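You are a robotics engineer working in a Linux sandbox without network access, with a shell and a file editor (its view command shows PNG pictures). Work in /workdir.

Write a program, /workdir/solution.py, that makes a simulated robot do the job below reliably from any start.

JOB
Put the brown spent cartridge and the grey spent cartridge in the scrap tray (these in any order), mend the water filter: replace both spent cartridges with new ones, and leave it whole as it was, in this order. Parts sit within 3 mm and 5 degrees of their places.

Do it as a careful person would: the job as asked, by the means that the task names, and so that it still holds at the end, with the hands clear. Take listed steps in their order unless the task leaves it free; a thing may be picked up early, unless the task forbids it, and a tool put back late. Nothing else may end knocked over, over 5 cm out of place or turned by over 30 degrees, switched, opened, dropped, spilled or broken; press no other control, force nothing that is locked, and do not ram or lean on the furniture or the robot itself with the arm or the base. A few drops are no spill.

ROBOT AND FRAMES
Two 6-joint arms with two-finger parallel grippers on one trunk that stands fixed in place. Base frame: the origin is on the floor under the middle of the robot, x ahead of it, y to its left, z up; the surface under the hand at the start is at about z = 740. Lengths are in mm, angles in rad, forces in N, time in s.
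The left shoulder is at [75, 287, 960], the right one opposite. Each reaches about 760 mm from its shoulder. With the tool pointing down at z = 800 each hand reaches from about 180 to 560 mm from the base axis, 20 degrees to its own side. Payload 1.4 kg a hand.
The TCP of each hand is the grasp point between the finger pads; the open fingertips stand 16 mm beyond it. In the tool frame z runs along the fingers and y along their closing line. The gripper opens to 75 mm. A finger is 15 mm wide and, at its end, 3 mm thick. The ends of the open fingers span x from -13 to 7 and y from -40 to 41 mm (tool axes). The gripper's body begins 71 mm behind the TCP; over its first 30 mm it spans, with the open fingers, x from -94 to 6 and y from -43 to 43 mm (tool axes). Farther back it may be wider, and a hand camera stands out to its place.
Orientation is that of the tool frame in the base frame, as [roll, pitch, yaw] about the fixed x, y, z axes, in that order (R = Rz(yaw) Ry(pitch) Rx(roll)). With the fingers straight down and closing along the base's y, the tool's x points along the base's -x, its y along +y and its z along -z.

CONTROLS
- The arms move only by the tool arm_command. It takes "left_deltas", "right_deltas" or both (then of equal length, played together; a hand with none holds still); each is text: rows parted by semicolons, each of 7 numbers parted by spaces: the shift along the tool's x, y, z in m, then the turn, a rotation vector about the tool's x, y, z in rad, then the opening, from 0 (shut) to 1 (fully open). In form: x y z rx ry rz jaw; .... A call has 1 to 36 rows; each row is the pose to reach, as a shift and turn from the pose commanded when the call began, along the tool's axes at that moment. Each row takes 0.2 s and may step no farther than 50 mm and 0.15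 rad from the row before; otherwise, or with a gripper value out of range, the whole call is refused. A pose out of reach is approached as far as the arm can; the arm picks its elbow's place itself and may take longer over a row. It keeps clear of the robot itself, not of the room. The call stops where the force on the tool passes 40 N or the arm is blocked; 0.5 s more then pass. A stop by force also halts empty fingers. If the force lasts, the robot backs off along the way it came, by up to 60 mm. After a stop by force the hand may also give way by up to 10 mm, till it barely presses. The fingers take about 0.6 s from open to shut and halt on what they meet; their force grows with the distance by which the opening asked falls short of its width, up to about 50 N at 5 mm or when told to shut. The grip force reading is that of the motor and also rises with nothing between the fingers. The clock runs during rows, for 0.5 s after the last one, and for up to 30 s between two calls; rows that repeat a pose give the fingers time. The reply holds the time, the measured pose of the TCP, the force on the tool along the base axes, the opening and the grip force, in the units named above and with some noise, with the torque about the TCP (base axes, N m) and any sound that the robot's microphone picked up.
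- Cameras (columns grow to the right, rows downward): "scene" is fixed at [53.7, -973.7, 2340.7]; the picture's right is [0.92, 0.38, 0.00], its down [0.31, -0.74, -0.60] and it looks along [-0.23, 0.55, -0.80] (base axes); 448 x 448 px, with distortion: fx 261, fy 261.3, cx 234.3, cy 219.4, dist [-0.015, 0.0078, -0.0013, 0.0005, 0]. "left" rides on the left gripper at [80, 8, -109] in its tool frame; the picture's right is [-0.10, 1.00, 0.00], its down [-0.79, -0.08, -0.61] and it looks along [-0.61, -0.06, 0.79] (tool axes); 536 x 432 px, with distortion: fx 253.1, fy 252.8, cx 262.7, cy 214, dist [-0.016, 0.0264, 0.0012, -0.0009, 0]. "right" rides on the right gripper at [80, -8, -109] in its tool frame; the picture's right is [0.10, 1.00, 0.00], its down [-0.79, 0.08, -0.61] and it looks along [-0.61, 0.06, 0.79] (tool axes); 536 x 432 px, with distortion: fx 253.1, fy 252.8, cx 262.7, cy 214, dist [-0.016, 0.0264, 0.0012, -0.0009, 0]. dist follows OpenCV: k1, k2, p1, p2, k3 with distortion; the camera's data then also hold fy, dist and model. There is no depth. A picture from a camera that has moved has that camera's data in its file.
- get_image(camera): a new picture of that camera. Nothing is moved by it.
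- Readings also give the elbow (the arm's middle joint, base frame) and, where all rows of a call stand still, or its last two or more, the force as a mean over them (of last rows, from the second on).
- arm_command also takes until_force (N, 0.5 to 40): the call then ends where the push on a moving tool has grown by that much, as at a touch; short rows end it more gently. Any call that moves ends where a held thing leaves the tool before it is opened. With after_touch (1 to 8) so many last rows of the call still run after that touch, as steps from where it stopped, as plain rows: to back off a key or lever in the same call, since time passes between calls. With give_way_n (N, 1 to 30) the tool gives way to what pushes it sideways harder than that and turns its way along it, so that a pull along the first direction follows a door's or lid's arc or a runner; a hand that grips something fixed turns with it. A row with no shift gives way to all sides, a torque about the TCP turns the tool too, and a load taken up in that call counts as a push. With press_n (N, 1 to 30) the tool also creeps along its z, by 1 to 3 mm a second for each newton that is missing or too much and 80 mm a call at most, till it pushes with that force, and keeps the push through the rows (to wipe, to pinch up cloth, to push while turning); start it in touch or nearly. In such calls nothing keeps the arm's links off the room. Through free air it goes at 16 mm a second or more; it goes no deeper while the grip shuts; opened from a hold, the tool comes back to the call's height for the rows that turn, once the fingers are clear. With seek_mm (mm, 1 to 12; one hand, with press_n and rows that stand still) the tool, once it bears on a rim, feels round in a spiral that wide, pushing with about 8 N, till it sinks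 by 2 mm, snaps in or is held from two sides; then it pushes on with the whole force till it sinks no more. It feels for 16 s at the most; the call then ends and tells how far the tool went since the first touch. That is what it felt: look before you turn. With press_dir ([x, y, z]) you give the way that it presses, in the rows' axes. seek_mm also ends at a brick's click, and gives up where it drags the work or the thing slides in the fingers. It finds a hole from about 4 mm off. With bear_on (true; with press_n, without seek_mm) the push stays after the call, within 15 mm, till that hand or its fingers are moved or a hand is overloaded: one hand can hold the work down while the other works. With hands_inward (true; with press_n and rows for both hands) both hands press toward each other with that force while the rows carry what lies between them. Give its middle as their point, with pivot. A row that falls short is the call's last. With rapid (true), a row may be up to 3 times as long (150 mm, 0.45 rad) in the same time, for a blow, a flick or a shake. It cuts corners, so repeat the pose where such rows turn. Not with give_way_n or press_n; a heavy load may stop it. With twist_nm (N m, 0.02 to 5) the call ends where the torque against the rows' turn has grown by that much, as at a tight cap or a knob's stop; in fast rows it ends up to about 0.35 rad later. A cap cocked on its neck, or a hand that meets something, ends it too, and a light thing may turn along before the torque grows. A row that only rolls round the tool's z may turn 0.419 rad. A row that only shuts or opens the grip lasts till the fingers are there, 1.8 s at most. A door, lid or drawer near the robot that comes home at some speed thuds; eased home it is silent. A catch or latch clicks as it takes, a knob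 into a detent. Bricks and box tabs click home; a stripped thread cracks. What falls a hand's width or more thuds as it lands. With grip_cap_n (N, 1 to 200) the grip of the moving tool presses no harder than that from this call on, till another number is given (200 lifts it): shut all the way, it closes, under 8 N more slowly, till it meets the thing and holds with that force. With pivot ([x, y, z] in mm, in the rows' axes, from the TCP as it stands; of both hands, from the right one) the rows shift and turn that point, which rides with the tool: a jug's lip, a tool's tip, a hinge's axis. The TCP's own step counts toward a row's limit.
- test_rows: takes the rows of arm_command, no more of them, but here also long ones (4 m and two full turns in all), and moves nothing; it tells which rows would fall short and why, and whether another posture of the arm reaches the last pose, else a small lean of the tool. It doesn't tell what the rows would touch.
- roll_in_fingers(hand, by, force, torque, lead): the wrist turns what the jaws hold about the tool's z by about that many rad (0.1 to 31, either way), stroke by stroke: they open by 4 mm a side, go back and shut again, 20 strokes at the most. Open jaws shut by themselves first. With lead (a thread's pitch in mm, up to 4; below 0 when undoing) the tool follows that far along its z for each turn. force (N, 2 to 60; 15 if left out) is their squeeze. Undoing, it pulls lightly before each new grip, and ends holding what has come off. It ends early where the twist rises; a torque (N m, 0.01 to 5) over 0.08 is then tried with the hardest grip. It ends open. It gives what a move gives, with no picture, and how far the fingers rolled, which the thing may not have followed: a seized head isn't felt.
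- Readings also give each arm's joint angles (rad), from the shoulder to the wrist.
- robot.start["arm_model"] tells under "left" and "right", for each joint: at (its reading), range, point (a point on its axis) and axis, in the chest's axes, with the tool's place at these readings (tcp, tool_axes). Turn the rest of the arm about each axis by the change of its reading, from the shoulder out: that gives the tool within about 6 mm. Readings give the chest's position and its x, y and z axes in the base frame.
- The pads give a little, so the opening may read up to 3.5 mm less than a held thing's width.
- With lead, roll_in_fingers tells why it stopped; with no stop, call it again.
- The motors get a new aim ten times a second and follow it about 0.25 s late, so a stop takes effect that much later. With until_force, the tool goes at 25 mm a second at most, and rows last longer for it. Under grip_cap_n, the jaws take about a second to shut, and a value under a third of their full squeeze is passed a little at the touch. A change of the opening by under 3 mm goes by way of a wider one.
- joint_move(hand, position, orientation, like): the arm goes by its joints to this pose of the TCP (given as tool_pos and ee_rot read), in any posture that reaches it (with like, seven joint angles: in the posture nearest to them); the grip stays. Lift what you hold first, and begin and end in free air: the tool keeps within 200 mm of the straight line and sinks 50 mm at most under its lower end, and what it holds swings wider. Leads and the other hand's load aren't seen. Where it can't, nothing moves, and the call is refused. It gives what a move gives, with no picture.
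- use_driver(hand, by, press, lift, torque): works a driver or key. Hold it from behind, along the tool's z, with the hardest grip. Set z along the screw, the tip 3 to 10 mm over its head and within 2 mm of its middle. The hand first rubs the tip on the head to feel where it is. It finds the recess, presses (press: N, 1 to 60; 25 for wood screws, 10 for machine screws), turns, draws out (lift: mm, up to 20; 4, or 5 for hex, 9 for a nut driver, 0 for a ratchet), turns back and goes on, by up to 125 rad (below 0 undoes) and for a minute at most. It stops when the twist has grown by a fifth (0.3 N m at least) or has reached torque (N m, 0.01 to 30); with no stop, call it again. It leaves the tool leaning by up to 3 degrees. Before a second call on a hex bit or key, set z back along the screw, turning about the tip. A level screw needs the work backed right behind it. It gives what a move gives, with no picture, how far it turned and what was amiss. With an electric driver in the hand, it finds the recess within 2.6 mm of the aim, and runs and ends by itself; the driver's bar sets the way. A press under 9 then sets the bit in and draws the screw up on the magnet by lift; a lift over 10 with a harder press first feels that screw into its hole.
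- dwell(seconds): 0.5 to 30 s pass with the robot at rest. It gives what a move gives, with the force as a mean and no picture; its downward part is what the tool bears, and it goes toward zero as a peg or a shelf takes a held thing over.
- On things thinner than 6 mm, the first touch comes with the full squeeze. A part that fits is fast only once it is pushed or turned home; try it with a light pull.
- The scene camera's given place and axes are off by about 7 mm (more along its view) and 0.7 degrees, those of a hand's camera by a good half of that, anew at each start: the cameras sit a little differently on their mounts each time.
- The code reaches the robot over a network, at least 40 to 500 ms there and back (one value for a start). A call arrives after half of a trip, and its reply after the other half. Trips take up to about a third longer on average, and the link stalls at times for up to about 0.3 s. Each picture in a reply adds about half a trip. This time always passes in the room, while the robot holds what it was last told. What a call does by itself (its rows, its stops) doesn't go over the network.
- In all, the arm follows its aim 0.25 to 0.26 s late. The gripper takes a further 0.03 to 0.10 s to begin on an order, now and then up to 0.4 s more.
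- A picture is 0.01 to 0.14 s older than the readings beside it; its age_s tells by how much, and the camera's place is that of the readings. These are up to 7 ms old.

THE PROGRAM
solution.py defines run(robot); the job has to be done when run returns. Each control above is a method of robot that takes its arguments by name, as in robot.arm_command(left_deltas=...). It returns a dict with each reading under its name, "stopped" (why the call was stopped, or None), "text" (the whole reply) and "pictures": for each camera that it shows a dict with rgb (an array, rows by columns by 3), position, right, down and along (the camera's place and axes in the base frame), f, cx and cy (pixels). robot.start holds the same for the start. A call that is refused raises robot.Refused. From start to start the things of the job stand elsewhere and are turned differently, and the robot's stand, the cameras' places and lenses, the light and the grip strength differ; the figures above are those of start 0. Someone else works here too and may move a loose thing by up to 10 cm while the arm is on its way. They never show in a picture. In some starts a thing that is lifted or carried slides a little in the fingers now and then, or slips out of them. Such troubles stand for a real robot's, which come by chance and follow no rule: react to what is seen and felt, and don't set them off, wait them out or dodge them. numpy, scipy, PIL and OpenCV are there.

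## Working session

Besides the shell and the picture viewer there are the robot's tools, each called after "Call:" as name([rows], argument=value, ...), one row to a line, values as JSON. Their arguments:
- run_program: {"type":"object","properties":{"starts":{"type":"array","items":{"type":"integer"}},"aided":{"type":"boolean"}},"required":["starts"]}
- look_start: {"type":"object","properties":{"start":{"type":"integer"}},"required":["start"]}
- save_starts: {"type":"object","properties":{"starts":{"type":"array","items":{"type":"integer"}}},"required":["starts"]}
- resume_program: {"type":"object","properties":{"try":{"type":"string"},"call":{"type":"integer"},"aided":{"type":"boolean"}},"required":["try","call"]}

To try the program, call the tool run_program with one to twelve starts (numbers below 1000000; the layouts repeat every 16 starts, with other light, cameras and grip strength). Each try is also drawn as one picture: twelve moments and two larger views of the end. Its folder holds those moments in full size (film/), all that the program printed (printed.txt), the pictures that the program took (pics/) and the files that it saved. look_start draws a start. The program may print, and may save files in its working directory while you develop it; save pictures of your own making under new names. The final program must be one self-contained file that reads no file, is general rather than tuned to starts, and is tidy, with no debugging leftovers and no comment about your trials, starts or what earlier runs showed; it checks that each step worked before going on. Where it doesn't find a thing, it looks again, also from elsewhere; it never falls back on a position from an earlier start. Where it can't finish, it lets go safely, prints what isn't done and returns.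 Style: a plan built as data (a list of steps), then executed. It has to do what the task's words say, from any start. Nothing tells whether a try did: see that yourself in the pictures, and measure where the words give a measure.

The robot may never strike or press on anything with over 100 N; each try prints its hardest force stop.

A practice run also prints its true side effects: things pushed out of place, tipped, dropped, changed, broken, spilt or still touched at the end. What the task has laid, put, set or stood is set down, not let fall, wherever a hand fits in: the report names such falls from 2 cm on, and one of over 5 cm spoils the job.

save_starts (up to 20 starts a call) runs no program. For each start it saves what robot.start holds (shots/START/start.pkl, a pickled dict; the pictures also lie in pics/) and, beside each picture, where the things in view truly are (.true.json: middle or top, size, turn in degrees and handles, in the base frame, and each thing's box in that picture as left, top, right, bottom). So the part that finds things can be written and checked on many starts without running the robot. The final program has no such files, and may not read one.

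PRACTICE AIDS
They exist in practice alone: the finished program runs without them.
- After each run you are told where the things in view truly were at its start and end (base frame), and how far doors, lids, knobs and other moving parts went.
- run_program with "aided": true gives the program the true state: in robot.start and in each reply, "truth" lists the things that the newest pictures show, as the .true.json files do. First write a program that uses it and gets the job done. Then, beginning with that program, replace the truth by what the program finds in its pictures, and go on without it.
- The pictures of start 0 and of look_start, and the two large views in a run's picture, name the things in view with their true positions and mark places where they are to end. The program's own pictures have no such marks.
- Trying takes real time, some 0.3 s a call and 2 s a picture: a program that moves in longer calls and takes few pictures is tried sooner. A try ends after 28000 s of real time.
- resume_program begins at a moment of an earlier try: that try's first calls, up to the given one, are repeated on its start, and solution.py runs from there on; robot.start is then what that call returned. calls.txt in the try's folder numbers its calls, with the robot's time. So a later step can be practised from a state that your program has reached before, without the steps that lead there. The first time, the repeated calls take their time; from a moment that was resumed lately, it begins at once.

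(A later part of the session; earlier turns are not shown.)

```bash
cd /workdir; wc -l src/*.py; cat build.sh; cat src/p1_geometry.py src/p2_shapes.py
```

```text
  164 src/p1_geometry.py
  231 src/p2_shapes.py
  329 src/p3_vision.py
  164 src/p4_arm.py
  404 src/p5_world.py
  226 src/p6_planning.py
  337 src/p7_skills.py
   62 src/p8_plan.py
 1917 total
#!/bin/bash
# build.sh [dev [extra.py]]
cd /workdir
python3 - "$@" <<'P'
import sys,glob
s="\n\n".join(open(f).read().rstrip("\n")+"\n" for f in sorted(glob.glob("src/p*.py")))
if len(sys.argv)>1:
    for f in sys.argv[2:]: s+="\n\n"+open(f).read()
    s+=open("dev/hook.py").read()
open("solution.py","w").write(s)
import dis,builtins,types
code=compile(s,"solution.py","exec"); g={"__name__":"__main__"}; exec(code,g)
def walk(c):
    for i in dis.get_instructions(c):
        if i.opname=="LOAD_GLOBAL" and i.argval not in g and not hasattr(builtins,i.argval): print("UNDEFINED",i.argval,c.co_name)
    for k in c.co_consts:
        if isinstance(k,types.CodeType): walk(k)
walk(code)
P
"""Replace both spent cartridges of a water filter jug.

The hand cameras find the parts by their outlines, and every sighting also corrects the
model of the arm that carried the camera. The job is a list of steps (see build_plan). Each
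step names a part and its goal; hand, grip and any stop on the table in between are chosen
from what is seen at that moment. Lengths are in mm, angles in rad.
"""
from contextlib import suppress
from dataclasses import dataclass
from functools import cached_property
from itertools import cycle, islice
from operator import itemgetter

import cv2
import numpy as np
from numpy.linalg import inv, norm
from scipy import ndimage
from scipy.sparse.csgraph import dijkstra
from scipy.spatial.transform import Rotation

# ---------------------------------------------------------------- poses

X, Y, Z = range(3)


def shift(x=0.0, y=0.0, z=0.0):
    """Translation as a 4x4 matrix; arrays give a stack of them."""
    offset = np.stack(np.broadcast_arrays(x, y, z), -1)
    pose = np.tile(np.eye(4), offset.shape[:-1] + (1, 1))
    pose[..., :3, 3] = offset
    return pose


def turn(axis, angle):
    """Rotation about X, Y or Z as a 4x4 matrix; an array gives a stack of them."""
    pose = np.tile(np.eye(4), np.shape(angle) + (1, 1))
    i, j = (axis + 1) % 3, (axis + 2) % 3
    pose[..., i, i] = pose[..., j, j] = np.cos(angle)
    pose[..., j, i] = np.sin(angle)
    pose[..., i, j] = -np.sin(angle)
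    return pose


def twist(vector):
    """The pose with this shift and rotation vector."""
    pose = shift(*vector[:3])
    pose[:3, :3] = cv2.Rodrigues(np.array(vector[3:], float))[0]
    return pose


def untwist(pose):
    return np.r_[pose[:3, 3], Rotation.from_matrix(pose[:3, :3]).as_rotvec()]


def apply(pose, points):
    """Points (n, 3) carried by a pose, or by each of a stack of poses."""
    return points @ np.swapaxes(pose[..., :3, :3], -1, -2) + pose[..., None, :3, 3]


def heading(pose):
    return np.arctan2(pose[..., 1, 0], pose[..., 0, 0])


def lean(pose):
    return np.arccos(np.clip(pose[..., 2, 2], -1, 1))


def near(pose, other, distance, angle):
    difference = untwist(inv(other) @ pose)
    return norm(difference[:3]) <= distance and norm(difference[3:]) <= angle


def unit(vectors):
    return vectors / (norm(vectors, axis=-1, keepdims=True) + 1e-12)


def lattice(*axes):
    """Every combination of the given values, one a row."""
    return np.stack(np.meshgrid(*axes, indexing="ij"), -1).reshape(-1, len(axes)).astype(float)


def jacobian(function, size, step=1e-5):
    """Derivative of a vector function at zero."""
    centre = function(np.zeros(size))
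    return np.stack([(function(nudge) - centre) / step for nudge in step * np.eye(size)], -1)


def distance_to(boxes, points):
    """From each point to the nearest box (pose of its middle, half sizes); negative inside."""
    nearest = np.full(points.shape[:-1], np.inf)
    for pose, half in boxes:
        beyond = np.abs((points - pose[:3, 3]) @ pose[:3, :3]) - half
        distance = norm(np.maximum(beyond, 0), axis=-1) + np.minimum(beyond.max(-1), 0)
        nearest = np.minimum(nearest, distance)
    return nearest


def in_sight(eye, points, boxes):
    """Whether the line from the eye to within 5 mm of each point passes all the boxes."""
    length = norm(points - eye, axis=-1)
    free = np.ones(length.shape, bool)
    for pose, half in boxes:
        start, way = (eye - pose[:3, 3]) @ pose[:3, :3], unit(points - eye) @ pose[:3, :3] + 1e-9
        one, other = (-half - start) / way, (half - start) / way
        enter, leave = np.minimum(one, other).max(-1), np.maximum(one, other).min(-1)
        free &= np.maximum(enter, 0) > np.minimum(leave, length - 5)
    return free


# ---------------------------------------------------------------- arm geometry
# Joints: swing, shoulder, elbow, wrist pitch, wrist yaw, roll; signed alike for both arms.

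SIDES = {"left": 1.0, "right": -1.0}
ARM_BASE = np.array([60.0, 300.0, 960.0])
SHOULDER_OFFSET, UPPER_ARM, WRIST_LINK = 20.0, 264.0, 74.0
FOREARM, FOREARM_KINK = np.hypot(245.0, 60.0), np.arctan2(60.0, 245.0)
WRIST_TO_TOOL = turn(Y, np.pi / 2) @ shift(44.0, 0.0, 166.3)
JOINTS_LOW = np.array([-1.9, -1.0, 0.33, -1.5, -1.5, -2.02])
JOINTS_HIGH = np.array([1.9, 2.0, 2.7, 1.51, 1.5, 2.02])


def arm_frames(side, joints):
    """Frames of the elbow, the wrist and the tool."""
    swing, shoulder, elbow, pitch, yaw, roll = np.moveaxis(np.asarray(joints, float), -1, 0)
    at_elbow = (shift(*ARM_BASE * [1, side, 1]) @ turn(Z, swing) @ shift(SHOULDER_OFFSET)
                @ turn(Y, shoulder) @ shift(z=UPPER_ARM))
    at_wrist = at_elbow @ turn(Y, elbow - np.pi / 2 - FOREARM_KINK) @ shift(FOREARM)
    at_tool = (at_wrist @ turn(Y, pitch + FOREARM_KINK) @ shift(WRIST_LINK) @ turn(Z, yaw)
               @ turn(X, roll) @ WRIST_TO_TOOL)
    return at_elbow, at_wrist, at_tool


def tool_pose(side, joints):
    return arm_frames(side, joints)[2]


def solve_joints(side, tool):
    """Joint angles for a tool pose. Beyond reach the elbow comes out straight, past its limit."""
    flange = tool @ inv(WRIST_TO_TOOL)
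    x, y, z = np.moveaxis(flange[..., :3, 3] - ARM_BASE * [1, side, 1], -1, 0)
    swing = np.arctan2(y, x)
    local = turn(Z, -swing) @ flange
    dip = np.arctan2(-local[..., 2, 0], local[..., 0, 0])
    out = np.hypot(x, y) - SHOULDER_OFFSET - WRIST_LINK * np.cos(dip)
    up = z + WRIST_LINK * np.sin(dip)
    bend = np.arccos(np.clip((out ** 2 + up ** 2 - UPPER_ARM ** 2 - FOREARM ** 2)
                             / (2 * UPPER_ARM * FOREARM), -1, 1))
    shoulder = np.arctan2(out, up) - np.arctan2(FOREARM * np.sin(bend),
                                                UPPER_ARM + FOREARM * np.cos(bend))
    elbow = bend + FOREARM_KINK
    return np.stack([swing, shoulder, elbow, dip - shoulder - elbow + np.pi / 2,
                     np.arcsin(np.clip(local[..., 1, 0], -1, 1)),
                     np.arctan2(-local[..., 1, 2], local[..., 1, 1])], -1)


def gripper_balls(opening):
    """Fingers, body and camera as balls (x, y, z, radius) in the tool frame."""
    finger = np.array([[0, 2, 10, 7], [-7, 2, -3, 11], [-2, 4, -22, 10], [-22, 2, -22, 11],
                       [-10, 8, -52, 17], [-42, 6, -52, 17]]) + [0, opening / 2, 0, 0]
    body = lattice([-14, -44, -74], [-30, 30], [-86], [23])
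    rear = [[-44, 0, -125, 36], [-44, 0, -170, 44], [35, 0, -115, 15], [84, 0, -115, 27]]
    return np.vstack([finger, finger * [1, -1, 1, 1], body, rear])


# ---------------------------------------------------------------- shapes of the parts
# Each part's frame lies under its middle, z up. The jug's x points to its handle, the
# lid's x away from its arrow. A cartridge's rib and the sockets' notches point along -y.

TABLE = 740.0
RIM_HEIGHT = 142.0
LID_SEAT = shift(z=135.0)
SOCKETS = (shift(-32.5, 0.0, 45.0), shift(57.5, 0.0, 45.0))
TRAY_FLOOR = 4.0
SHEET_LEAN = 0.47


def slab(half_x, half_y, radius, z, x=0.0):
    """Corner points of a level rounded rectangle."""
    angle = (np.linspace(0, np.pi / 2, 7) + np.arange(4)[:, None] * np.pi / 2).ravel()
    sign = np.repeat([[1, 1], [-1, 1], [-1, -1], [1, -1]], 7, axis=0)
    return np.c_[x + sign[:, 0] * (half_x - radius) + radius * np.cos(angle),
                 sign[:, 1] * (half_y - radius) + radius * np.sin(angle), np.full(28, z)]


def disc(radius, z):
    angle = np.linspace(0, 2 * np.pi, 40, endpoint=False)
    return np.c_[radius * np.cos(angle), radius * np.sin(angle), np.full(40, z)]


def on_sheet(points):
    """Points (across, up) of the leaning instruction sheet, in the frame of its foot."""
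    across, up = np.asarray(points, float).T
    return np.c_[across, up * np.sin(SHEET_LEAN), up * np.cos(SHEET_LEAN)]


def box(x, y, z, frame=np.eye(4)):
    """A box from its three ranges, as (pose of its middle, half sizes)."""
    low, high = np.array([x, y, z], float).T
    return frame @ shift(*(low + high) / 2), (high - low) / 2


def blueness(rgb):
    return np.log((rgb[..., 2] + 12) / (rgb[..., 0] + 12))


def redness(rgb):
    return np.log((rgb[..., 0] + 12) / (rgb[..., 1] + 12))


def brightness(rgb):
    return np.log(rgb.mean(-1) + 10)


# How strongly the colours inside and outside of an outline speak for it; 1 is just enough.
CONTRASTS = {
    "blue": lambda inside, outside: (blueness(inside) - blueness(outside)) / 0.2,
    "pale": lambda inside, outside: (blueness(outside) - blueness(inside)) / 0.2,
    "red": lambda inside, outside: (redness(inside) - redness(outside)) / 0.25,
    "light": lambda inside, outside: (brightness(inside) - brightness(outside)) / 0.05,
    "dark": lambda inside, outside: (brightness(outside) - brightness(inside)) / 0.05,
    "black": lambda inside, outside: (brightness(outside) - brightness(inside)) / 0.3,
    "any": lambda inside, outside: norm(np.log((inside + 20) / (outside + 20)), axis=-1) / 0.16,
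}


@dataclass(eq=False)
class Piece:
    """A convex piece of a part, the kind of edge it shows and the pieces that blot it out."""
    corners: np.ndarray
    edge: str = None
    blotted_by: tuple = ()


@dataclass(eq=False)
class Shape:
    pieces: dict
    colour: str
    stencil: np.ndarray     # rows of x, y, z, weight: where the colour is to be, and not to be
    boxes: list             # the part as an obstacle
    centre: float           # height of the middle of what the cameras see of it
    balls: np.ndarray = None    # the part as a load: rows of x, y, z, radius
    grips: tuple = ()

    @property
    def face(self):
        """Points all over what the cameras see of the part."""
        return self.stencil[self.stencil[:, 3] > 0, :3]

    @cached_property
    def radius(self):
        return max(norm(piece.corners - [0, 0, self.centre], axis=1).max()
                   for piece in self.pieces.values())

    def from_back_to_front(self, eye):
        """The pieces, which are listed from the bottom up, as they hide each other from an eye."""
        names = list(self.pieces)[::1 if eye[2] > self.centre else -1]
        if "rib" in names:
            names.remove("rib")
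            names.insert(names.index("body") + (eye[1] < -25), "rib")
        return [self.pieces[name] for name in names]

    @property
    def marks(self):
        """The pieces that tell which way the part is turned."""
        return [piece for name, piece in self.pieces.items() if name in ("pointer", "rib")]


@dataclass
class Grip:
    tool: np.ndarray        # in the part's frame
    width: float
    cost: float

    @property
    def opening(self):
        return min(self.width + 30, 75.0)


def grips_on_bar(middle, length, thickness, tilts):
    """Grips on a tab or knob that runs along x: across it, along it, or a little askew."""
    grips = []
    for quarter, askew, tilt in lattice(range(4), [0, -0.3, 0.3], np.radians(tilts)):
        angle = quarter * np.pi / 2 + askew
        tool = shift(*middle) @ turn(Z, angle) @ turn(Y, np.pi - tilt) @ shift(z=-6)
        width = length * abs(np.sin(angle)) + thickness * abs(np.cos(angle))
        grips.append(Grip(tool, width, 1.5 * (quarter % 2) + 20 * abs(askew) + 2 * tilt ** 2))
    return tuple(grips)


def grips_on_body(roll):
    """Grips round a cartridge that lies on its side, with this direction of its own downward."""
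    tilts = np.radians([45, 50, 60, 75, 90, 105, 120, 135])
    return [Grip(shift(z=30) @ turn(Z, roll + aside) @ turn(Y, np.pi - tilt) @ turn(Z, flip)
                 @ shift(z=-3), 52, 1 + 5 * abs(aside))
            for tilt, flip, aside in lattice(tilts, [0, np.pi], [0, -0.35, 0.35])]


def stencil(outlines, z, border, step=2.5):
    """Positive weights inside the level outlines and negative ones on a border round them."""
    low, high = np.vstack(outlines).min(0) - border, np.vstack(outlines).max(0) + border
    points = lattice(np.arange(low[0], high[0], step), np.arange(low[1], high[1], step))
    depth = np.max([depth_inside(outline[:, :2], points) for outline in outlines], axis=0)
    weight = np.where(depth > 0, 1.0, -0.5 * (depth > -border))
    return np.c_[points, np.full(len(points), z), weight][weight != 0]


def depth_inside(polygon, points):
    """How far points lie inside the convex hull of a polygon; negative outside."""
    hull = cv2.convexHull(polygon.astype(np.float32))[:, 0].astype(float)
    along = np.roll(hull, -1, axis=0) - hull
    outward = unit(np.c_[along[:, 1], -along[:, 0]])
    return ((hull * outward).sum(1) - points @ outward.T).min(-1)


def cartridge_shape(colour, top_edge, body_edge):
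    layers = {
        "body": [disc(20.5, 0), disc(25, 12), disc(25, 56.5)],
        "rib": [lattice([-4.5, 4.5], [-30, -24], [32, 56.5])],
        "cap": [disc(29, 56.5), disc(29, 60.7), disc(14, 64.5)],
        "pointer": [lattice([-4, 4], [-27], [57, 62.5]), lattice([0], [-34.6], [57, 62.5])],
        "tab": [slab(16, 5.6, 2, 63), slab(16, 5.6, 2, 84.8), slab(14.8, 4.4, 1, 86)],
    }
    pieces = {name: Piece(np.vstack(rings), body_edge if name == "body" else top_edge,
                          tuple(other for other in layers if other != name))
              for name, rings in layers.items()}
    return Shape(pieces, colour, stencil([disc(30, 0)], 59, 12),
                 [box((-26, 26), (-29, 26), (0, 64)), box((-16, 16), (-6, 6), (64, 86))], 60,
                 np.array([[0, 0, 24, 28.0], [0, 0, 56, 32.0]]),
                 grips_on_bar((0, 0, 79), 32, 11.5, range(-50, 61, 10)))


def lid_shape():
    plate = [slab(114 - cut, 59 - cut, 15 - cut, z)
             for cut, z in ((1.7, 6.7), (0, 8.4), (0, 11.3), (1.7, 13))]
    knob = [slab(24.5, 8.3, 3, 13, 5), slab(24.5, 8.3, 3, 35.5, 5), slab(23, 6.8, 1.5, 37, 5)]
    arrow = [[-108.5, 0, 13.3], [-86, 13.3, 13.3], [-86, -13.3, 13.3]]
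    pieces = {"plate": Piece(np.vstack(plate), "blue", ("knob",)),
              "knob": Piece(np.vstack(knob), "any"),
              "pointer": Piece(np.array(arrow), "pale", ("knob",))}
    return Shape(pieces, "blue", stencil([plate[1]], 13, 15),
                 [box((-114, 114), (-59, 59), (0, 13)), box((-20, 30), (-9, 9), (13, 37))], 13,
                 lattice(np.linspace(-103, 103, 9), np.linspace(-48, 48, 5), [8], [14]),
                 grips_on_bar((3, 0, 28), 49, 17.5, range(-30, 51, 10)))


def jug_shape():
    outer, inner = slab(97.5, 55, 11, RIM_HEIGHT, 12.5), slab(94.5, 52, 8, RIM_HEIGHT, 12.5)
    points = lattice(np.arange(-100, 125, 1.5), np.arange(-70, 70, 1.5))
    gap = np.abs(depth_inside(outer[:, :2], points) - 1.5)
    weight = (gap < 2) - 0.4 * ((gap > 7) & (gap < 12))
    boxes = [box((-113, 113), (-58, 58), (0, 100)), box((113, 163), (-10, 10), (20, 135)),
             box((-113, 113), (52, 58), (100, 142)), box((-113, 113), (-58, -52), (100, 142)),
             box((-113, -82), (-58, 58), (100, 142)), box((107, 113), (-58, 58), (100, 142))]
    return Shape({"outer": Piece(outer, "light"), "inner": Piece(inner, "dark")}, "line",
                 np.c_[points, np.full(len(points), RIM_HEIGHT), weight][weight != 0],
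                 boxes, RIM_HEIGHT)


def tray_shape():
    top = slab(75, 95, 16, 30)
    boxes = [box((-75, 75), (-95, 95), (0, 3)),
             box((-75, 75), (89, 95), (0, 30)), box((-75, 75), (-95, -89), (0, 30)),
             box((69, 75), (-95, 95), (0, 30)), box((-75, -69), (-95, 95), (0, 30))]
    corners = np.vstack([top, slab(75, 95, 16, 26), slab(70, 90, 13, 0)])
    return Shape({"tray": Piece(corners, "red")}, "red", stencil([top], 28, 15), boxes, 25)


def sheet_shape():
    drawings = [np.array(corners, float) for corners in (
        [[5, 28], [158, 28], [158, 107], [5, 107]],
        [[-157, 130], [-52, 107], [-63, 62], [-172, 88]],
        [[91, 238], [168, 221], [161, 187], [82, 205]])]
    points = lattice(np.arange(-200, 200, 2.5), [16, 40, 72, 96, 120, 160, 212])
    blue = np.max([depth_inside(drawing, points) for drawing in drawings], axis=0) > 0
    boxes = [box((-215, 215), (-5, 10), (0, 302), turn(X, -SHEET_LEAN)),
             box((-215, 215), (60, 200), (0, 100)), box((-900, 900), (290, 400), (0, 900))]
    return Shape({number: Piece(on_sheet(drawing), "blue") for number, drawing in
                  enumerate(drawings)},
                 "blue", np.c_[on_sheet(points), np.where(blue, 1.0, -0.4)], boxes, 90)


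NEW_CARTRIDGE = cartridge_shape("blue", "blue", None)
SPENT_CARTRIDGE = cartridge_shape("dull", "any", "any")
LID, JUG, TRAY, SHEET = lid_shape(), jug_shape(), tray_shape(), sheet_shape()
JUG_HANDLE = lattice([113, 163], [-9, 9], [20, 135])
TRUNK = [box((-120, 150), (-430, 430), (790, 900)), box((-90, 90), (-90, 90), (0, 790)),
         box((-70, 70), (-60, 60), (900, 1700))]
# The outline of a finger in its hand camera, from the outer root over the tip to the inner
# root (tool frame, y from the pad), and the hull that holds the whole finger with a margin.
FINGER_OUTLINE = np.array([[7.5, 21.5, -50], [7.4, 13.3, -30], [5.4, 6.8, -8], [7.3, 3.5, 4],
                           [6.1, 2.1, 16], [5.3, 0, 16], [-6.5, 0, 16], [-19.8, 0, 0],
                           [-32.3, 0, -20], [-40, 0, -31]])
FINGER_HULL = np.vstack([FINGER_OUTLINE, [[8, 26, -75], [8, 0, -75], [-70, 0, -70]]])
```

```bash
cd /workdir; cat src/p3_vision.py src/p4_arm.py
```

```text
# ---------------------------------------------------------------- pictures

CELL = 5.0
MAP_X, MAP_Y = np.arange(100.0, 1050.0, CELL), np.arange(-750.0, 750.0, CELL)
MAP_POINTS = lattice(MAP_X, MAP_Y, [0.0]).reshape(len(MAP_X), len(MAP_Y), 3)
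CROSS = cv2.getStructuringElement(cv2.MORPH_CROSS, (3, 3))
# All that is estimated makes one vector: 14 errors for each arm, 6 numbers for each of the eight
# things. Methods that take a change tell what would be if that vector were changed by so much.
UNCHANGED = np.zeros(2 * 14 + 8 * 6)


def sample(image, pixels):
    """The image's values at pixels (rows, columns, 2); zero outside of it."""
    pixels = pixels.astype(np.float32)
    return cv2.remap(image, pixels[..., 0], pixels[..., 1], cv2.INTER_LINEAR)


def paint(image, polygon, value, margin=0):
    """Fill the convex hull of a polygon, and a margin round it."""
    hull = cv2.convexHull(np.round(polygon * 8).astype(np.int32))
    cv2.fillConvexPoly(image, hull, value, shift=3)
    if margin:
        cv2.polylines(image, [hull], True, value, 2 * margin, shift=3)


def table_colour(colours):
    """The table's colour among those seen on it: the warm end of all that isn't vivid or dark."""
    plain = (redness(colours) < 0.3) & (blueness(colours) < 0.3)
    colours = colours[plain & (brightness(colours) > np.percentile(brightness(colours), 20))]
    order = np.argsort(blueness(colours))
    return np.median(colours[order[len(order) // 8:len(order) // 2]], axis=0)


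def camera_pose(picture):
    pose = shift(*picture["position"])
    axes = np.c_[picture["right"], picture["down"], picture["along"]]
    pose[:3, :3] = Rotation.from_matrix(axes).as_matrix()
    return pose


class View:
    """A hand camera's picture, with the readings of its arm."""

    def __init__(self, arm, picture):
        self.arm, self.lens = arm, picture
        gain = np.clip(150 / (np.percentile(picture["rgb"], 85) + 1), 1, 2.5)
        self.rgb = (gain * picture["rgb"]).astype(np.float32)
        self.read_tool = camera_pose(picture) @ inv(arm.given_mount)
        self.opening = arm.opening

    def camera(self, change=UNCHANGED):
        """Where the camera truly was, as far as the arm's errors are known."""
        return self.arm.camera(self.read_tool, change)

    def project(self, points):
        """Pixels of points given in the camera's frame."""
        lens = self.lens
        k1, k2, p1, p2, k3 = lens.get("dist", np.zeros(5))
        x, y = np.moveaxis(points[..., :2] / np.maximum(points[..., 2:], 10), -1, 0)
        r = np.minimum(x * x + y * y, 2.5)
        radial = 1 + r * (k1 + r * (k2 + r * k3))
        u = x * radial + 2 * p1 * x * y + p2 * (r + 2 * x * x)
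        v = y * radial + p1 * (r + 2 * y * y) + 2 * p2 * x * y
        return np.stack([lens["f"] * u + lens["cx"],
                         lens.get("fy", lens["f"]) * v + lens["cy"]], -1)

    def from_above(self, image, height):
        """The image as a map, taking all that it shows to lie at this height."""
        return self.at(image, MAP_POINTS + [0, 0, height])

    def frame_mask(self):
        mask = np.zeros(self.rgb.shape[:2], np.float32)
        mask[4:-4, 4:-4] = 1
        return mask

    def open_mask(self):
        """1 where the gripper is not in the way."""
        mask, tool = self.frame_mask(), inv(self.arm.mount())
        finger = FINGER_HULL + [0, self.opening / 2, 0]
        for hull in (finger, finger * [1, -1, 1], lattice([8], [-100, 100], [-65, -110])):
            paint(mask, self.project(apply(tool, hull)), 0, margin=3)
        return mask

    def at(self, image, points):
        """The image's values at points of the base frame; zero where they are out of view."""
        points = apply(inv(self.camera()), points)
        return sample(image, self.project(points)) * (points[..., 2] > 30)

    def share(self, thing):
        """How much of a thing is in view, from 0 to 1."""
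        return self.at(self.open_mask(), apply(thing.pose(), thing.shape.face)[None]).mean()

    def clarity(self, thing):
        """How well a thing should show; not above zero if it is mostly out of view."""
        return (self.share(thing) - 0.4) / norm(thing.centre() - self.camera()[:3, 3])

    def evidence(self, colour):
        """For each pixel, from -1 to 1, how much it looks like a shape's colour."""
        smooth = cv2.GaussianBlur(self.rgb, (0, 0), 0.7)
        table = self.arm.table_colour
        if colour == "blue":
            value = (blueness(smooth) - blueness(table) - 0.54) / 0.2
        elif colour == "red":
            value = (redness(smooth) - redness(table) - 0.55) / 0.15
        elif colour == "line":
            ridge = cv2.morphologyEx(brightness(smooth), cv2.MORPH_TOPHAT, np.ones((11, 11)))
            value = cv2.dilate(ridge, np.ones((3, 3))) / 0.09 - 1
        else:
            round_about = cv2.medianBlur(np.minimum(smooth, 255).astype(np.uint8), 151)
            dark = np.minimum((brightness(round_about) - brightness(smooth) - 0.2) / 0.4, 0.6)
            brown, red = (redness(smooth) - redness(table) - 0.1) / 0.07, self.evidence("red")
            amid_red = cv2.morphologyEx(red, cv2.MORPH_CLOSE, np.ones((91, 91)))
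            vivid = np.maximum(self.evidence("blue"), (brown - 5) / 2).astype(np.float32)
            value = np.minimum(np.max([dark, brown, amid_red], axis=0), -cv2.dilate(vivid, CROSS))
        return np.clip(value, -1, 1).astype(np.float32)


def outline(pieces, pose, spacing=0.012):
    """Points, their tangents and their pieces on the outline that a camera sees at this pose."""
    flat, found = {}, []
    for name, piece in pieces.items():
        seen = apply(pose, piece.corners)
        depth = np.maximum(seen[:, 2], 10)
        flat[name] = seen[:, :2] / depth[:, None], depth
    for name, piece in pieces.items():
        if piece.edge is None:
            continue
        image, depth = flat[name]
        start = cv2.convexHull((100 * image).astype(np.float32), returnPoints=False)[:, 0]
        end = np.roll(start, -1)
        run = np.r_[0, np.cumsum(norm(image[end] - image[start], axis=1))]
        place = np.interp(np.arange(spacing / 2, run[-1], min(spacing, run[-1] / 40)), run,
                          np.arange(len(run)))
        start, end, part = start[place.astype(int)], end[place.astype(int)], place % 1
        spots = image[start] + (image[end] - image[start]) * part[:, None]
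        keep = np.abs(spots).max(1) < 1.2
        below = inv(pose)[2, 3] < piece.corners[:, 2].min()
        for other in set(piece.blotted_by) & set(pieces):
            if pieces[other].edge or below or name == "rib" and inv(pose)[1, 3] > -25:
                keep &= depth_inside(flat[other][0], spots) < -0.004
        part = part * depth[start] / (part * depth[start] + (1 - part) * depth[end])
        along = piece.corners[end] - piece.corners[start]
        points = piece.corners[start] + along * part[:, None]
        found.append((points[keep], unit(along)[keep], np.full(keep.sum(), piece)))
    return tuple(np.concatenate(column) for column in zip(*found))


def finger_outline(opening):
    """Points, tangents and pieces of both fingers in the tool frame."""
    along = np.diff(FINGER_OUTLINE, axis=0)
    part = np.linspace(0.05, 0.95, 9)[:, None, None]
    points = (FINGER_OUTLINE[:-1] + part * along).reshape(-1, 3) + [0, opening / 2, 0]
    tangents = np.tile(unit(along), (9, 1))
    return (np.vstack([points, points * [1, -1, 1]]), np.vstack([-tangents, tangents * [1, -1, 1]]),
            np.full(2 * len(points), Piece(FINGER_OUTLINE, "black")))


def outline_pixels(view, pose, points, tangents):
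    """Pixels of outline points, and the outward normals there."""
    pixels = view.project(apply(pose, points))
    along = unit(view.project(apply(pose, points + 0.05 * tangents)) - pixels)
    return pixels, along[..., ::-1] * [1, -1]


def find_edges(view, pixels, normals, pieces, reach):
    """The nearest fitting edge across each outline point: its pixel, and whether there is one."""
    steps = np.arange(-reach - 2.5, reach + 2.6, 0.5)
    profile = sample(view.rgb, pixels[:, None] + normals[:, None] * steps[:, None])
    slope = norm(ndimage.gaussian_filter1d(profile, 1.4, axis=1, order=1), axis=2)
    before, here, after = slope[:, 3:-5], slope[:, 4:-4], slope[:, 5:-3]
    profile = ndimage.gaussian_filter1d(profile, 1.0, axis=1)
    contrast = np.zeros_like(here)
    for piece in set(pieces):
        rows = pieces == piece
        contrast[rows] = CONTRASTS[piece.edge](profile[rows, :-8], profile[rows, 8:])
    merit = ((here >= before) & (here > after) & (contrast > 1)) * contrast * np.sqrt(here)
    best = np.arange(len(pixels)), (merit * np.exp(-0.5 * (steps[4:-4] / reach) ** 2)).argmax(1)
    curve = np.minimum(before[best] - 2 * here[best] + after[best], -1e-6)
    offset = steps[best[1] + 4] + np.clip(0.25 * (before[best] - after[best]) / curve, -0.5, 0.5)
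    return pixels + normals * offset[:, None], merit[best] > 0


@dataclass
class Fit:
    pose: np.ndarray            # of the shape, in the camera's frame
    information: np.ndarray     # what the edges tell about that pose
    visible: tuple = ()         # the piece for each point of the outline that is in view
    matched: tuple = ()         # and for each point that lies on an edge of the picture
    lopsided: bool = False      # whether only the edges along the shape match, or those across it

    @property
    def good(self):
        return len(self.matched) >= max(30, 0.55 * len(self.visible)) and not self.lopsided

    @property
    def merit(self):
        return 2 * len(self.matched) - len(self.visible)

    def shows(self, piece):
        return self.matched.count(piece) >= max(10, 0.7 * self.visible.count(piece))

    def ignore_spin(self, expected):
        """Keep only what doesn't depend on how the shape is turned about its own axis."""
        spin = turn(Z, heading(inv(self.pose) @ expected))
        axes = np.kron(np.eye(2), spin[:3, :3])
        coupling = self.information[5]
        rest = self.information - np.outer(coupling, coupling) / (coupling[5] + 1e-9)
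        self.pose, self.information = self.pose @ spin, axes.T @ rest @ axes

    def weigh(self, expected, spread):
        """How the pose differs from an expected one, and the inverse covariance of that."""
        return (untwist(inv(expected) @ self.pose),
                np.linalg.solve(np.eye(6) + self.information @ spread, self.information))

    def agrees(self, expected, spread):
        difference, weight = self.weigh(expected, spread)
        return self.good and difference @ weight @ difference < 45 and norm(difference[3:]) < 0.5


def fit_outline(view, trace, mask, expected, spread, reaches):
    """Move an outline onto the picture's edges, starting at the expected pose.

    trace(pose) gives the visible outline; spread is the covariance of the expected pose.
    """
    fit, trust = Fit(expected, np.zeros((6, 6))), inv(spread)
    for reach in reaches:
        points, tangents, pieces = trace(fit.pose)
        if len(points) < 10:
            return Fit(expected, np.zeros((6, 6)))
        pixels, normals = outline_pixels(view, fit.pose, points, tangents)
        edges, found = find_edges(view, pixels, normals, pieces, reach)
        visible = sample(mask, pixels[None])[0] > 0.99
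        found &= visible & (sample(mask, edges[None])[0] > 0.99)

        def misses(step):
            return ((view.project(apply(fit.pose @ twist(step), points)) - edges) * normals).sum(1)

        for _ in range(3):
            miss, slope = misses(np.zeros(6)), jacobian(misses, 6)
            weight = found / (1 + (4 * miss / reach) ** 2) / (reach / 2) ** 2
            fit.information = slope.T @ (slope * weight[:, None])
            pull = slope.T @ (weight * miss) + trust @ untwist(inv(expected) @ fit.pose)
            fit.pose = fit.pose @ twist(-np.linalg.solve(fit.information + trust, pull))
        close = found & (np.abs(misses(np.zeros(6))) < 1.0)
        fit.visible, fit.matched = tuple(pieces[visible]), tuple(pieces[close])
        fit.lopsided = any(close[group].sum() < 0.4 * group.sum() - 3
                           for group in visible & (np.abs(tangents.T[:2]) > 0.9))
    fit.information *= 30 / max(len(fit.matched), 30)   # neighbouring points err alike
    return fit


def match_stencil(pattern, maps, yaws):
    """For each cell of the table, the best agreement (up to 1) of a stencil and its yaw.

    maps holds a map of evidence for each height of the stencil.
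    """
    half = int(norm(pattern[:, :2], axis=1).max() / CELL) + 2
    scores = np.zeros((len(yaws), len(MAP_X), len(MAP_Y)), np.float32)
    for score, yaw in zip(scores, yaws):
        for height, evidence in maps.items():
            layer = pattern[pattern[:, 2] == height]
            cells = np.round(apply(turn(Z, yaw), layer[:, :3]) / CELL).astype(int) + half
            kernel = np.zeros((2 * half + 1, 2 * half + 1), np.float32)
            np.add.at(kernel, (cells[:, 0], cells[:, 1]), layer[:, 3])
            score += cv2.filter2D(evidence, -1, kernel, borderType=cv2.BORDER_CONSTANT)
    return scores.max(0) / np.abs(pattern[:, 3]).sum(), np.asarray(yaws)[scores.argmax(0)]


def edge_field(image, faint):
    """For each pixel, cosine and sine of twice its edge's direction; smaller if it is faint."""
    doubled = ((np.gradient(image, axis=1) + 1j * np.gradient(image, axis=0)) ** 2).sum(-1)
    doubled /= np.abs(doubled) + faint ** 2
    return np.dstack([doubled.real, doubled.imag])


def match_silhouettes(view, mask, shape, poses, play):
    """Score a part's colour and edges at poses before the camera, each shifted by up to play cells.

    A cell is 1/36 of the part's radius. Returns the scores and the shifted poses.
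    """
    middle = apply(poses, np.array([[0, 0, shape.centre]])).mean(0)[0]
    ahead, distance, half = unit(middle), norm(middle) * 36 / shape.radius, 44
    across = unit(np.cross([0, 1, 0], ahead))
    axes = np.array([across, np.cross(ahead, across), ahead])
    steps = np.arange(-half - play, half + play + 1.0)
    rays = lattice(steps, steps, [distance])[:, [1, 0, 2]] @ axes
    pixels = view.project(rays).reshape(len(steps), len(steps), 2)
    colour = cv2.dilate(view.evidence(shape.colour), CROSS)     # thin pieces fade in the blur
    colour = sample(np.maximum(colour, -0.6) * mask, pixels)
    edges = edge_field(sample(np.log(view.rgb + 20), pixels), 0.08)
    edges *= sample(mask, pixels)[..., None]
    window = np.dstack([colour - 0.7 * cv2.GaussianBlur(colour, (0, 0), 4),
                        2.5 * cv2.GaussianBlur(edges, (0, 0), 1)])
    scores, shifted = [], []
    for pose in poses:
        image = np.zeros((4 * half + 2, 4 * half + 2, 2), np.float32)
        for layer, piece in enumerate(shape.from_back_to_front(inv(pose)[:3, 3]), 1):
            seen = apply(pose, piece.corners) @ axes.T
            paint(image, 2 * (seen[:, :2] / seen[:, 2:] * distance + half) + 0.5,
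                  (float(piece.edge not in (None, "pale")), layer))
        image = cv2.resize(image, None, fx=0.5, fy=0.5, interpolation=cv2.INTER_AREA)
        image = np.dstack([image[..., 0], edge_field(image[..., 1:], 0.3)])
        _, score, _, (column, row) = cv2.minMaxLoc(cv2.matchTemplate(window, image, cv2.TM_CCORR))
        scores.append(score)
        shifted.append(shift(*shape.radius / 36 * ([column - play, row - play, 0] @ axes)) @ pose)
    return np.array(scores), np.array(shifted)


def crossing(eyes, points):
    """The point nearest to the lines from the eyes through the points."""
    ways = unit(points - eyes)
    weights = 1.001 * np.eye(3) - ways[:, :, None] * ways[:, None]
    return np.linalg.solve(weights.sum(0), np.einsum("nij,nj->i", weights, points))


def straight_edge(points, slopes, inside, outward, play, farthest=350):
    """The line beyond the inside points across which the slopes agree best: normal, offset.

    Where no line stands out, it is the farthest one that was tried.
    """
    lines = [(0.025, *outward, (inside @ outward).max() + farthest)]
    for normal in turn(Z, np.arange(-play, play, 0.012))[:, :2, :2] @ outward:
        offsets = (inside @ normal).max() + np.arange(40, farthest, CELL)
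        total, count = (np.histogram(points @ normal, offsets, weights=weights)[0]
                        for weights in (slopes @ normal, None))
        step = np.abs(ndimage.gaussian_filter1d(total / np.maximum(count, 90), 1))
        step *= np.linspace(1, 0.5, len(step))
        lines.append((step.max(), *normal, offsets[step.argmax()] - CELL))
    return max(lines)[1:]
# ---------------------------------------------------------------- the arms

FULL_OPENING = 75.0
# What the readings leave out: six joint offsets, the sag of shoulder and elbow for each metre
# of lever, and the shift and turn of the camera on its mount.
USUAL_ERRORS = np.r_[np.zeros(6), 0.02, 0.05, np.zeros(6)]
ERROR_SPREAD = np.repeat([0.04, 0.06, 5.0, 0.006], [6, 2, 3, 3])
JOINT_STIFFNESS = np.repeat([80e3, 10e3], 3)    # N mm a rad


class Trouble(Exception):
    """Something could not be done as planned."""


class Arm:
    """One arm. Poses and joint angles are true ones, unless they are called read or aimed."""

    def __init__(self, robot, name, slot):
        self.robot, self.name, self.side, self.slot = robot, name, SIDES[name], slot
        self.errors = USUAL_ERRORS.copy()
        self.table_colour = None
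        self.take_readings(robot.start)
        self.given_mount = inv(self.read_tool) @ camera_pose(robot.start["pictures"][name])
        self.aimed_tool, self.aimed_opening = self.read_tool, min(self.opening, FULL_OPENING)
        self.trim = np.zeros(6)
        self.heard = ""

    def take_readings(self, reply):
        angles = reply[f"{self.name}_ee_rot"]
        self.read_tool = shift(*reply[f"{self.name}_tool_pos"])
        self.read_tool[:3, :3] = Rotation.from_euler("xyz", angles).as_matrix()
        self.opening = reply[f"{self.name}_gripper_width"]

    def slack(self, joints, errors):
        """By how much the true joint angles exceed the read ones."""
        elbow, _, tool = arm_frames(self.side, joints)
        hand = (tool @ [-44, 0, -120, 1])[..., :2]
        levers = np.zeros_like(joints)
        levers[..., 1] = norm(hand - ARM_BASE[:2] * [1, self.side], axis=-1) - SHOULDER_OFFSET
        levers[..., 2] = norm(hand - elbow[..., :2, 3], axis=-1)
        return errors[:6] + levers / 1000 * np.r_[0, errors[6:8], 0, 0, 0]

    def joints(self):
        read = solve_joints(self.side, self.read_tool)
        return read + self.slack(read, self.errors)

    def tool(self):
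        return tool_pose(self.side, self.joints())

    def boxes(self):
        _, wrist, tool = arm_frames(self.side, self.joints())
        return [box((-270, 50), (-45, 45), (-45, 45), wrist),
                box((-50, 10), (-50, 50), (-70, 16), tool),
                box((-97, 112), (-55, 55), (-220, -70), tool)]

    def mount(self, change=UNCHANGED):
        """The camera in the tool frame."""
        errors = self.errors + change[self.slot]
        return shift(*errors[8:11]) @ self.given_mount @ twist(np.r_[0, 0, 0, errors[11:]])

    def camera(self, read_tool, change=UNCHANGED):
        read = solve_joints(self.side, read_tool)
        joints = read + self.slack(read, self.errors + change[self.slot])
        return tool_pose(self.side, joints) @ self.mount(change)

    def pose(self, change=UNCHANGED):
        """The frame in which a held thing is kept: that of the camera that sees it."""
        return self.camera(self.read_tool, change)

    def as_read(self, joints):
        return joints - self.slack(joints - self.slack(joints, self.errors), self.errors)

    def leeway(self, joints):
        """How far the joints stay from their nearest limit; negative beyond it."""
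        read = joints - self.slack(joints, self.errors)
        within = np.minimum(read - JOINTS_LOW, JOINTS_HIGH - read).min(-1)
        return np.minimum(within, joints[..., 2] - JOINTS_LOW[2])

    def view(self):
        picture = self.robot.get_image(camera=self.name)["pictures"][self.name]
        view = View(self, picture)
        self.read_tool = view.read_tool
        return view

    def send(self, aims):
        """One call through these aimed tool poses."""
        rows = [np.r_[untwist(inv(self.aimed_tool) @ aim) / np.repeat([1000, 1], 3),
                      self.aimed_opening / FULL_OPENING] for aim in aims]
        text = "; ".join(" ".join(f"{value:.6f}" for value in row) for row in rows)
        reply = self.robot.arm_command(**{f"{self.name}_deltas": text})
        self.take_readings(reply)
        self.aimed_tool = aims[-1]
        self.heard += reply.get("heard") or ""
        if reply["stopped"] or "out of reach" in reply["text"]:
            self.aimed_tool, self.trim = self.read_tool, np.zeros(6)
            raise Trouble(reply["stopped"] or f"the {self.name} arm fell short of its aim")

    def follow(self, way, stride=32.0, rest=2):
        """Go through these joint angles, by up to stride mm a row, and come to rest."""
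        aims, last = [], solve_joints(self.side, self.aimed_tool)
        for goal in np.clip(self.as_read(np.array(way)) + self.trim, JOINTS_LOW, JOINTS_HIGH):
            probe = tool_pose(self.side, np.linspace(last, goal, 11))
            steps = np.array([untwist(step) for step in inv(probe[:-1]) @ probe[1:]])
            rows = 10 * (norm(steps.reshape(-1, 2, 3), axis=2) / [stride, 0.125]).max()
            aims.extend(tool_pose(self.side, np.linspace(last, goal, int(rows) + 2)[1:]))
            last = goal
        aims += aims[-1:] * rest
        for first in range(0, len(aims), 36):
            self.send(aims[first:first + 36])

    def glide(self, tool, stride=10.0):
        """Take the tool to a pose along a straight line."""
        aimed = solve_joints(self.side, self.aimed_tool) - self.trim
        start = tool_pose(self.side, aimed + self.slack(aimed, self.errors))
        step = untwist(inv(start) @ tool)
        parts = np.linspace(0, 1, int(norm(step[:3]) / stride) + 2)[1:]
        way = np.array([start @ twist(part * step) for part in parts])
        self.follow(solve_joints(self.side, way), 1.2 * stride)

    def press(self, tool, force, point, wiggle=0.0):
        """Bear with a force at a point of the tool frame, turning to and fro by the wiggle.

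        The aim lies beyond the pose by as much as the soft joints give under that force.
        """
        way, middle = [], shift(*(tool @ np.r_[point, 1])[:3])
        for angle in wiggle * np.array([0, 1, -1, 1, -1, 0]) if wiggle else [0]:
            joints = solve_joints(self.side, middle @ turn(Z, angle) @ inv(middle) @ tool)
            levers = jacobian(lambda step: tool_pose(self.side, joints + step) @ np.r_[point, 1], 6)
            way += [joints + force @ levers[:3] / JOINT_STIFFNESS] * 2
        self.follow(way, 12)

    def rise(self, height):
        """Go straight up from where the tool is."""
        self.trim = np.zeros(6)
        self.glide(shift(z=height) @ self.tool())

    def miss(self, tool, point=(0, 0, 0)):
        """Where a point of the tool frame is, less where it would be at this tool pose."""
        return ((self.tool() - tool) @ np.r_[point, 1])[:3]

    def learn_lag(self, tool):
        """Aim beyond later poses by most of what the joints now lag behind this one."""
        lag = solve_joints(self.side, tool) - self.joints()
        self.trim = np.clip(self.trim + 0.7 * lag, -0.02, 0.02)

    def sink(self):
        """Go straight down in short steps, till the tool no longer follows."""
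        for tool in shift(z=np.arange(0, -400, -8.0)) @ self.tool():
            self.glide(tool)
            if self.miss(tool)[2] > 8:
                return

    def rest(self):
        self.send([self.aimed_tool] * 2)

    def set_opening(self, opening):
        if opening != self.aimed_opening:
            self.aimed_opening = opening
            self.rest()

    @property
    def empty(self):
        """Whether the fingers have shut on nothing."""
        return self.opening < 5
```

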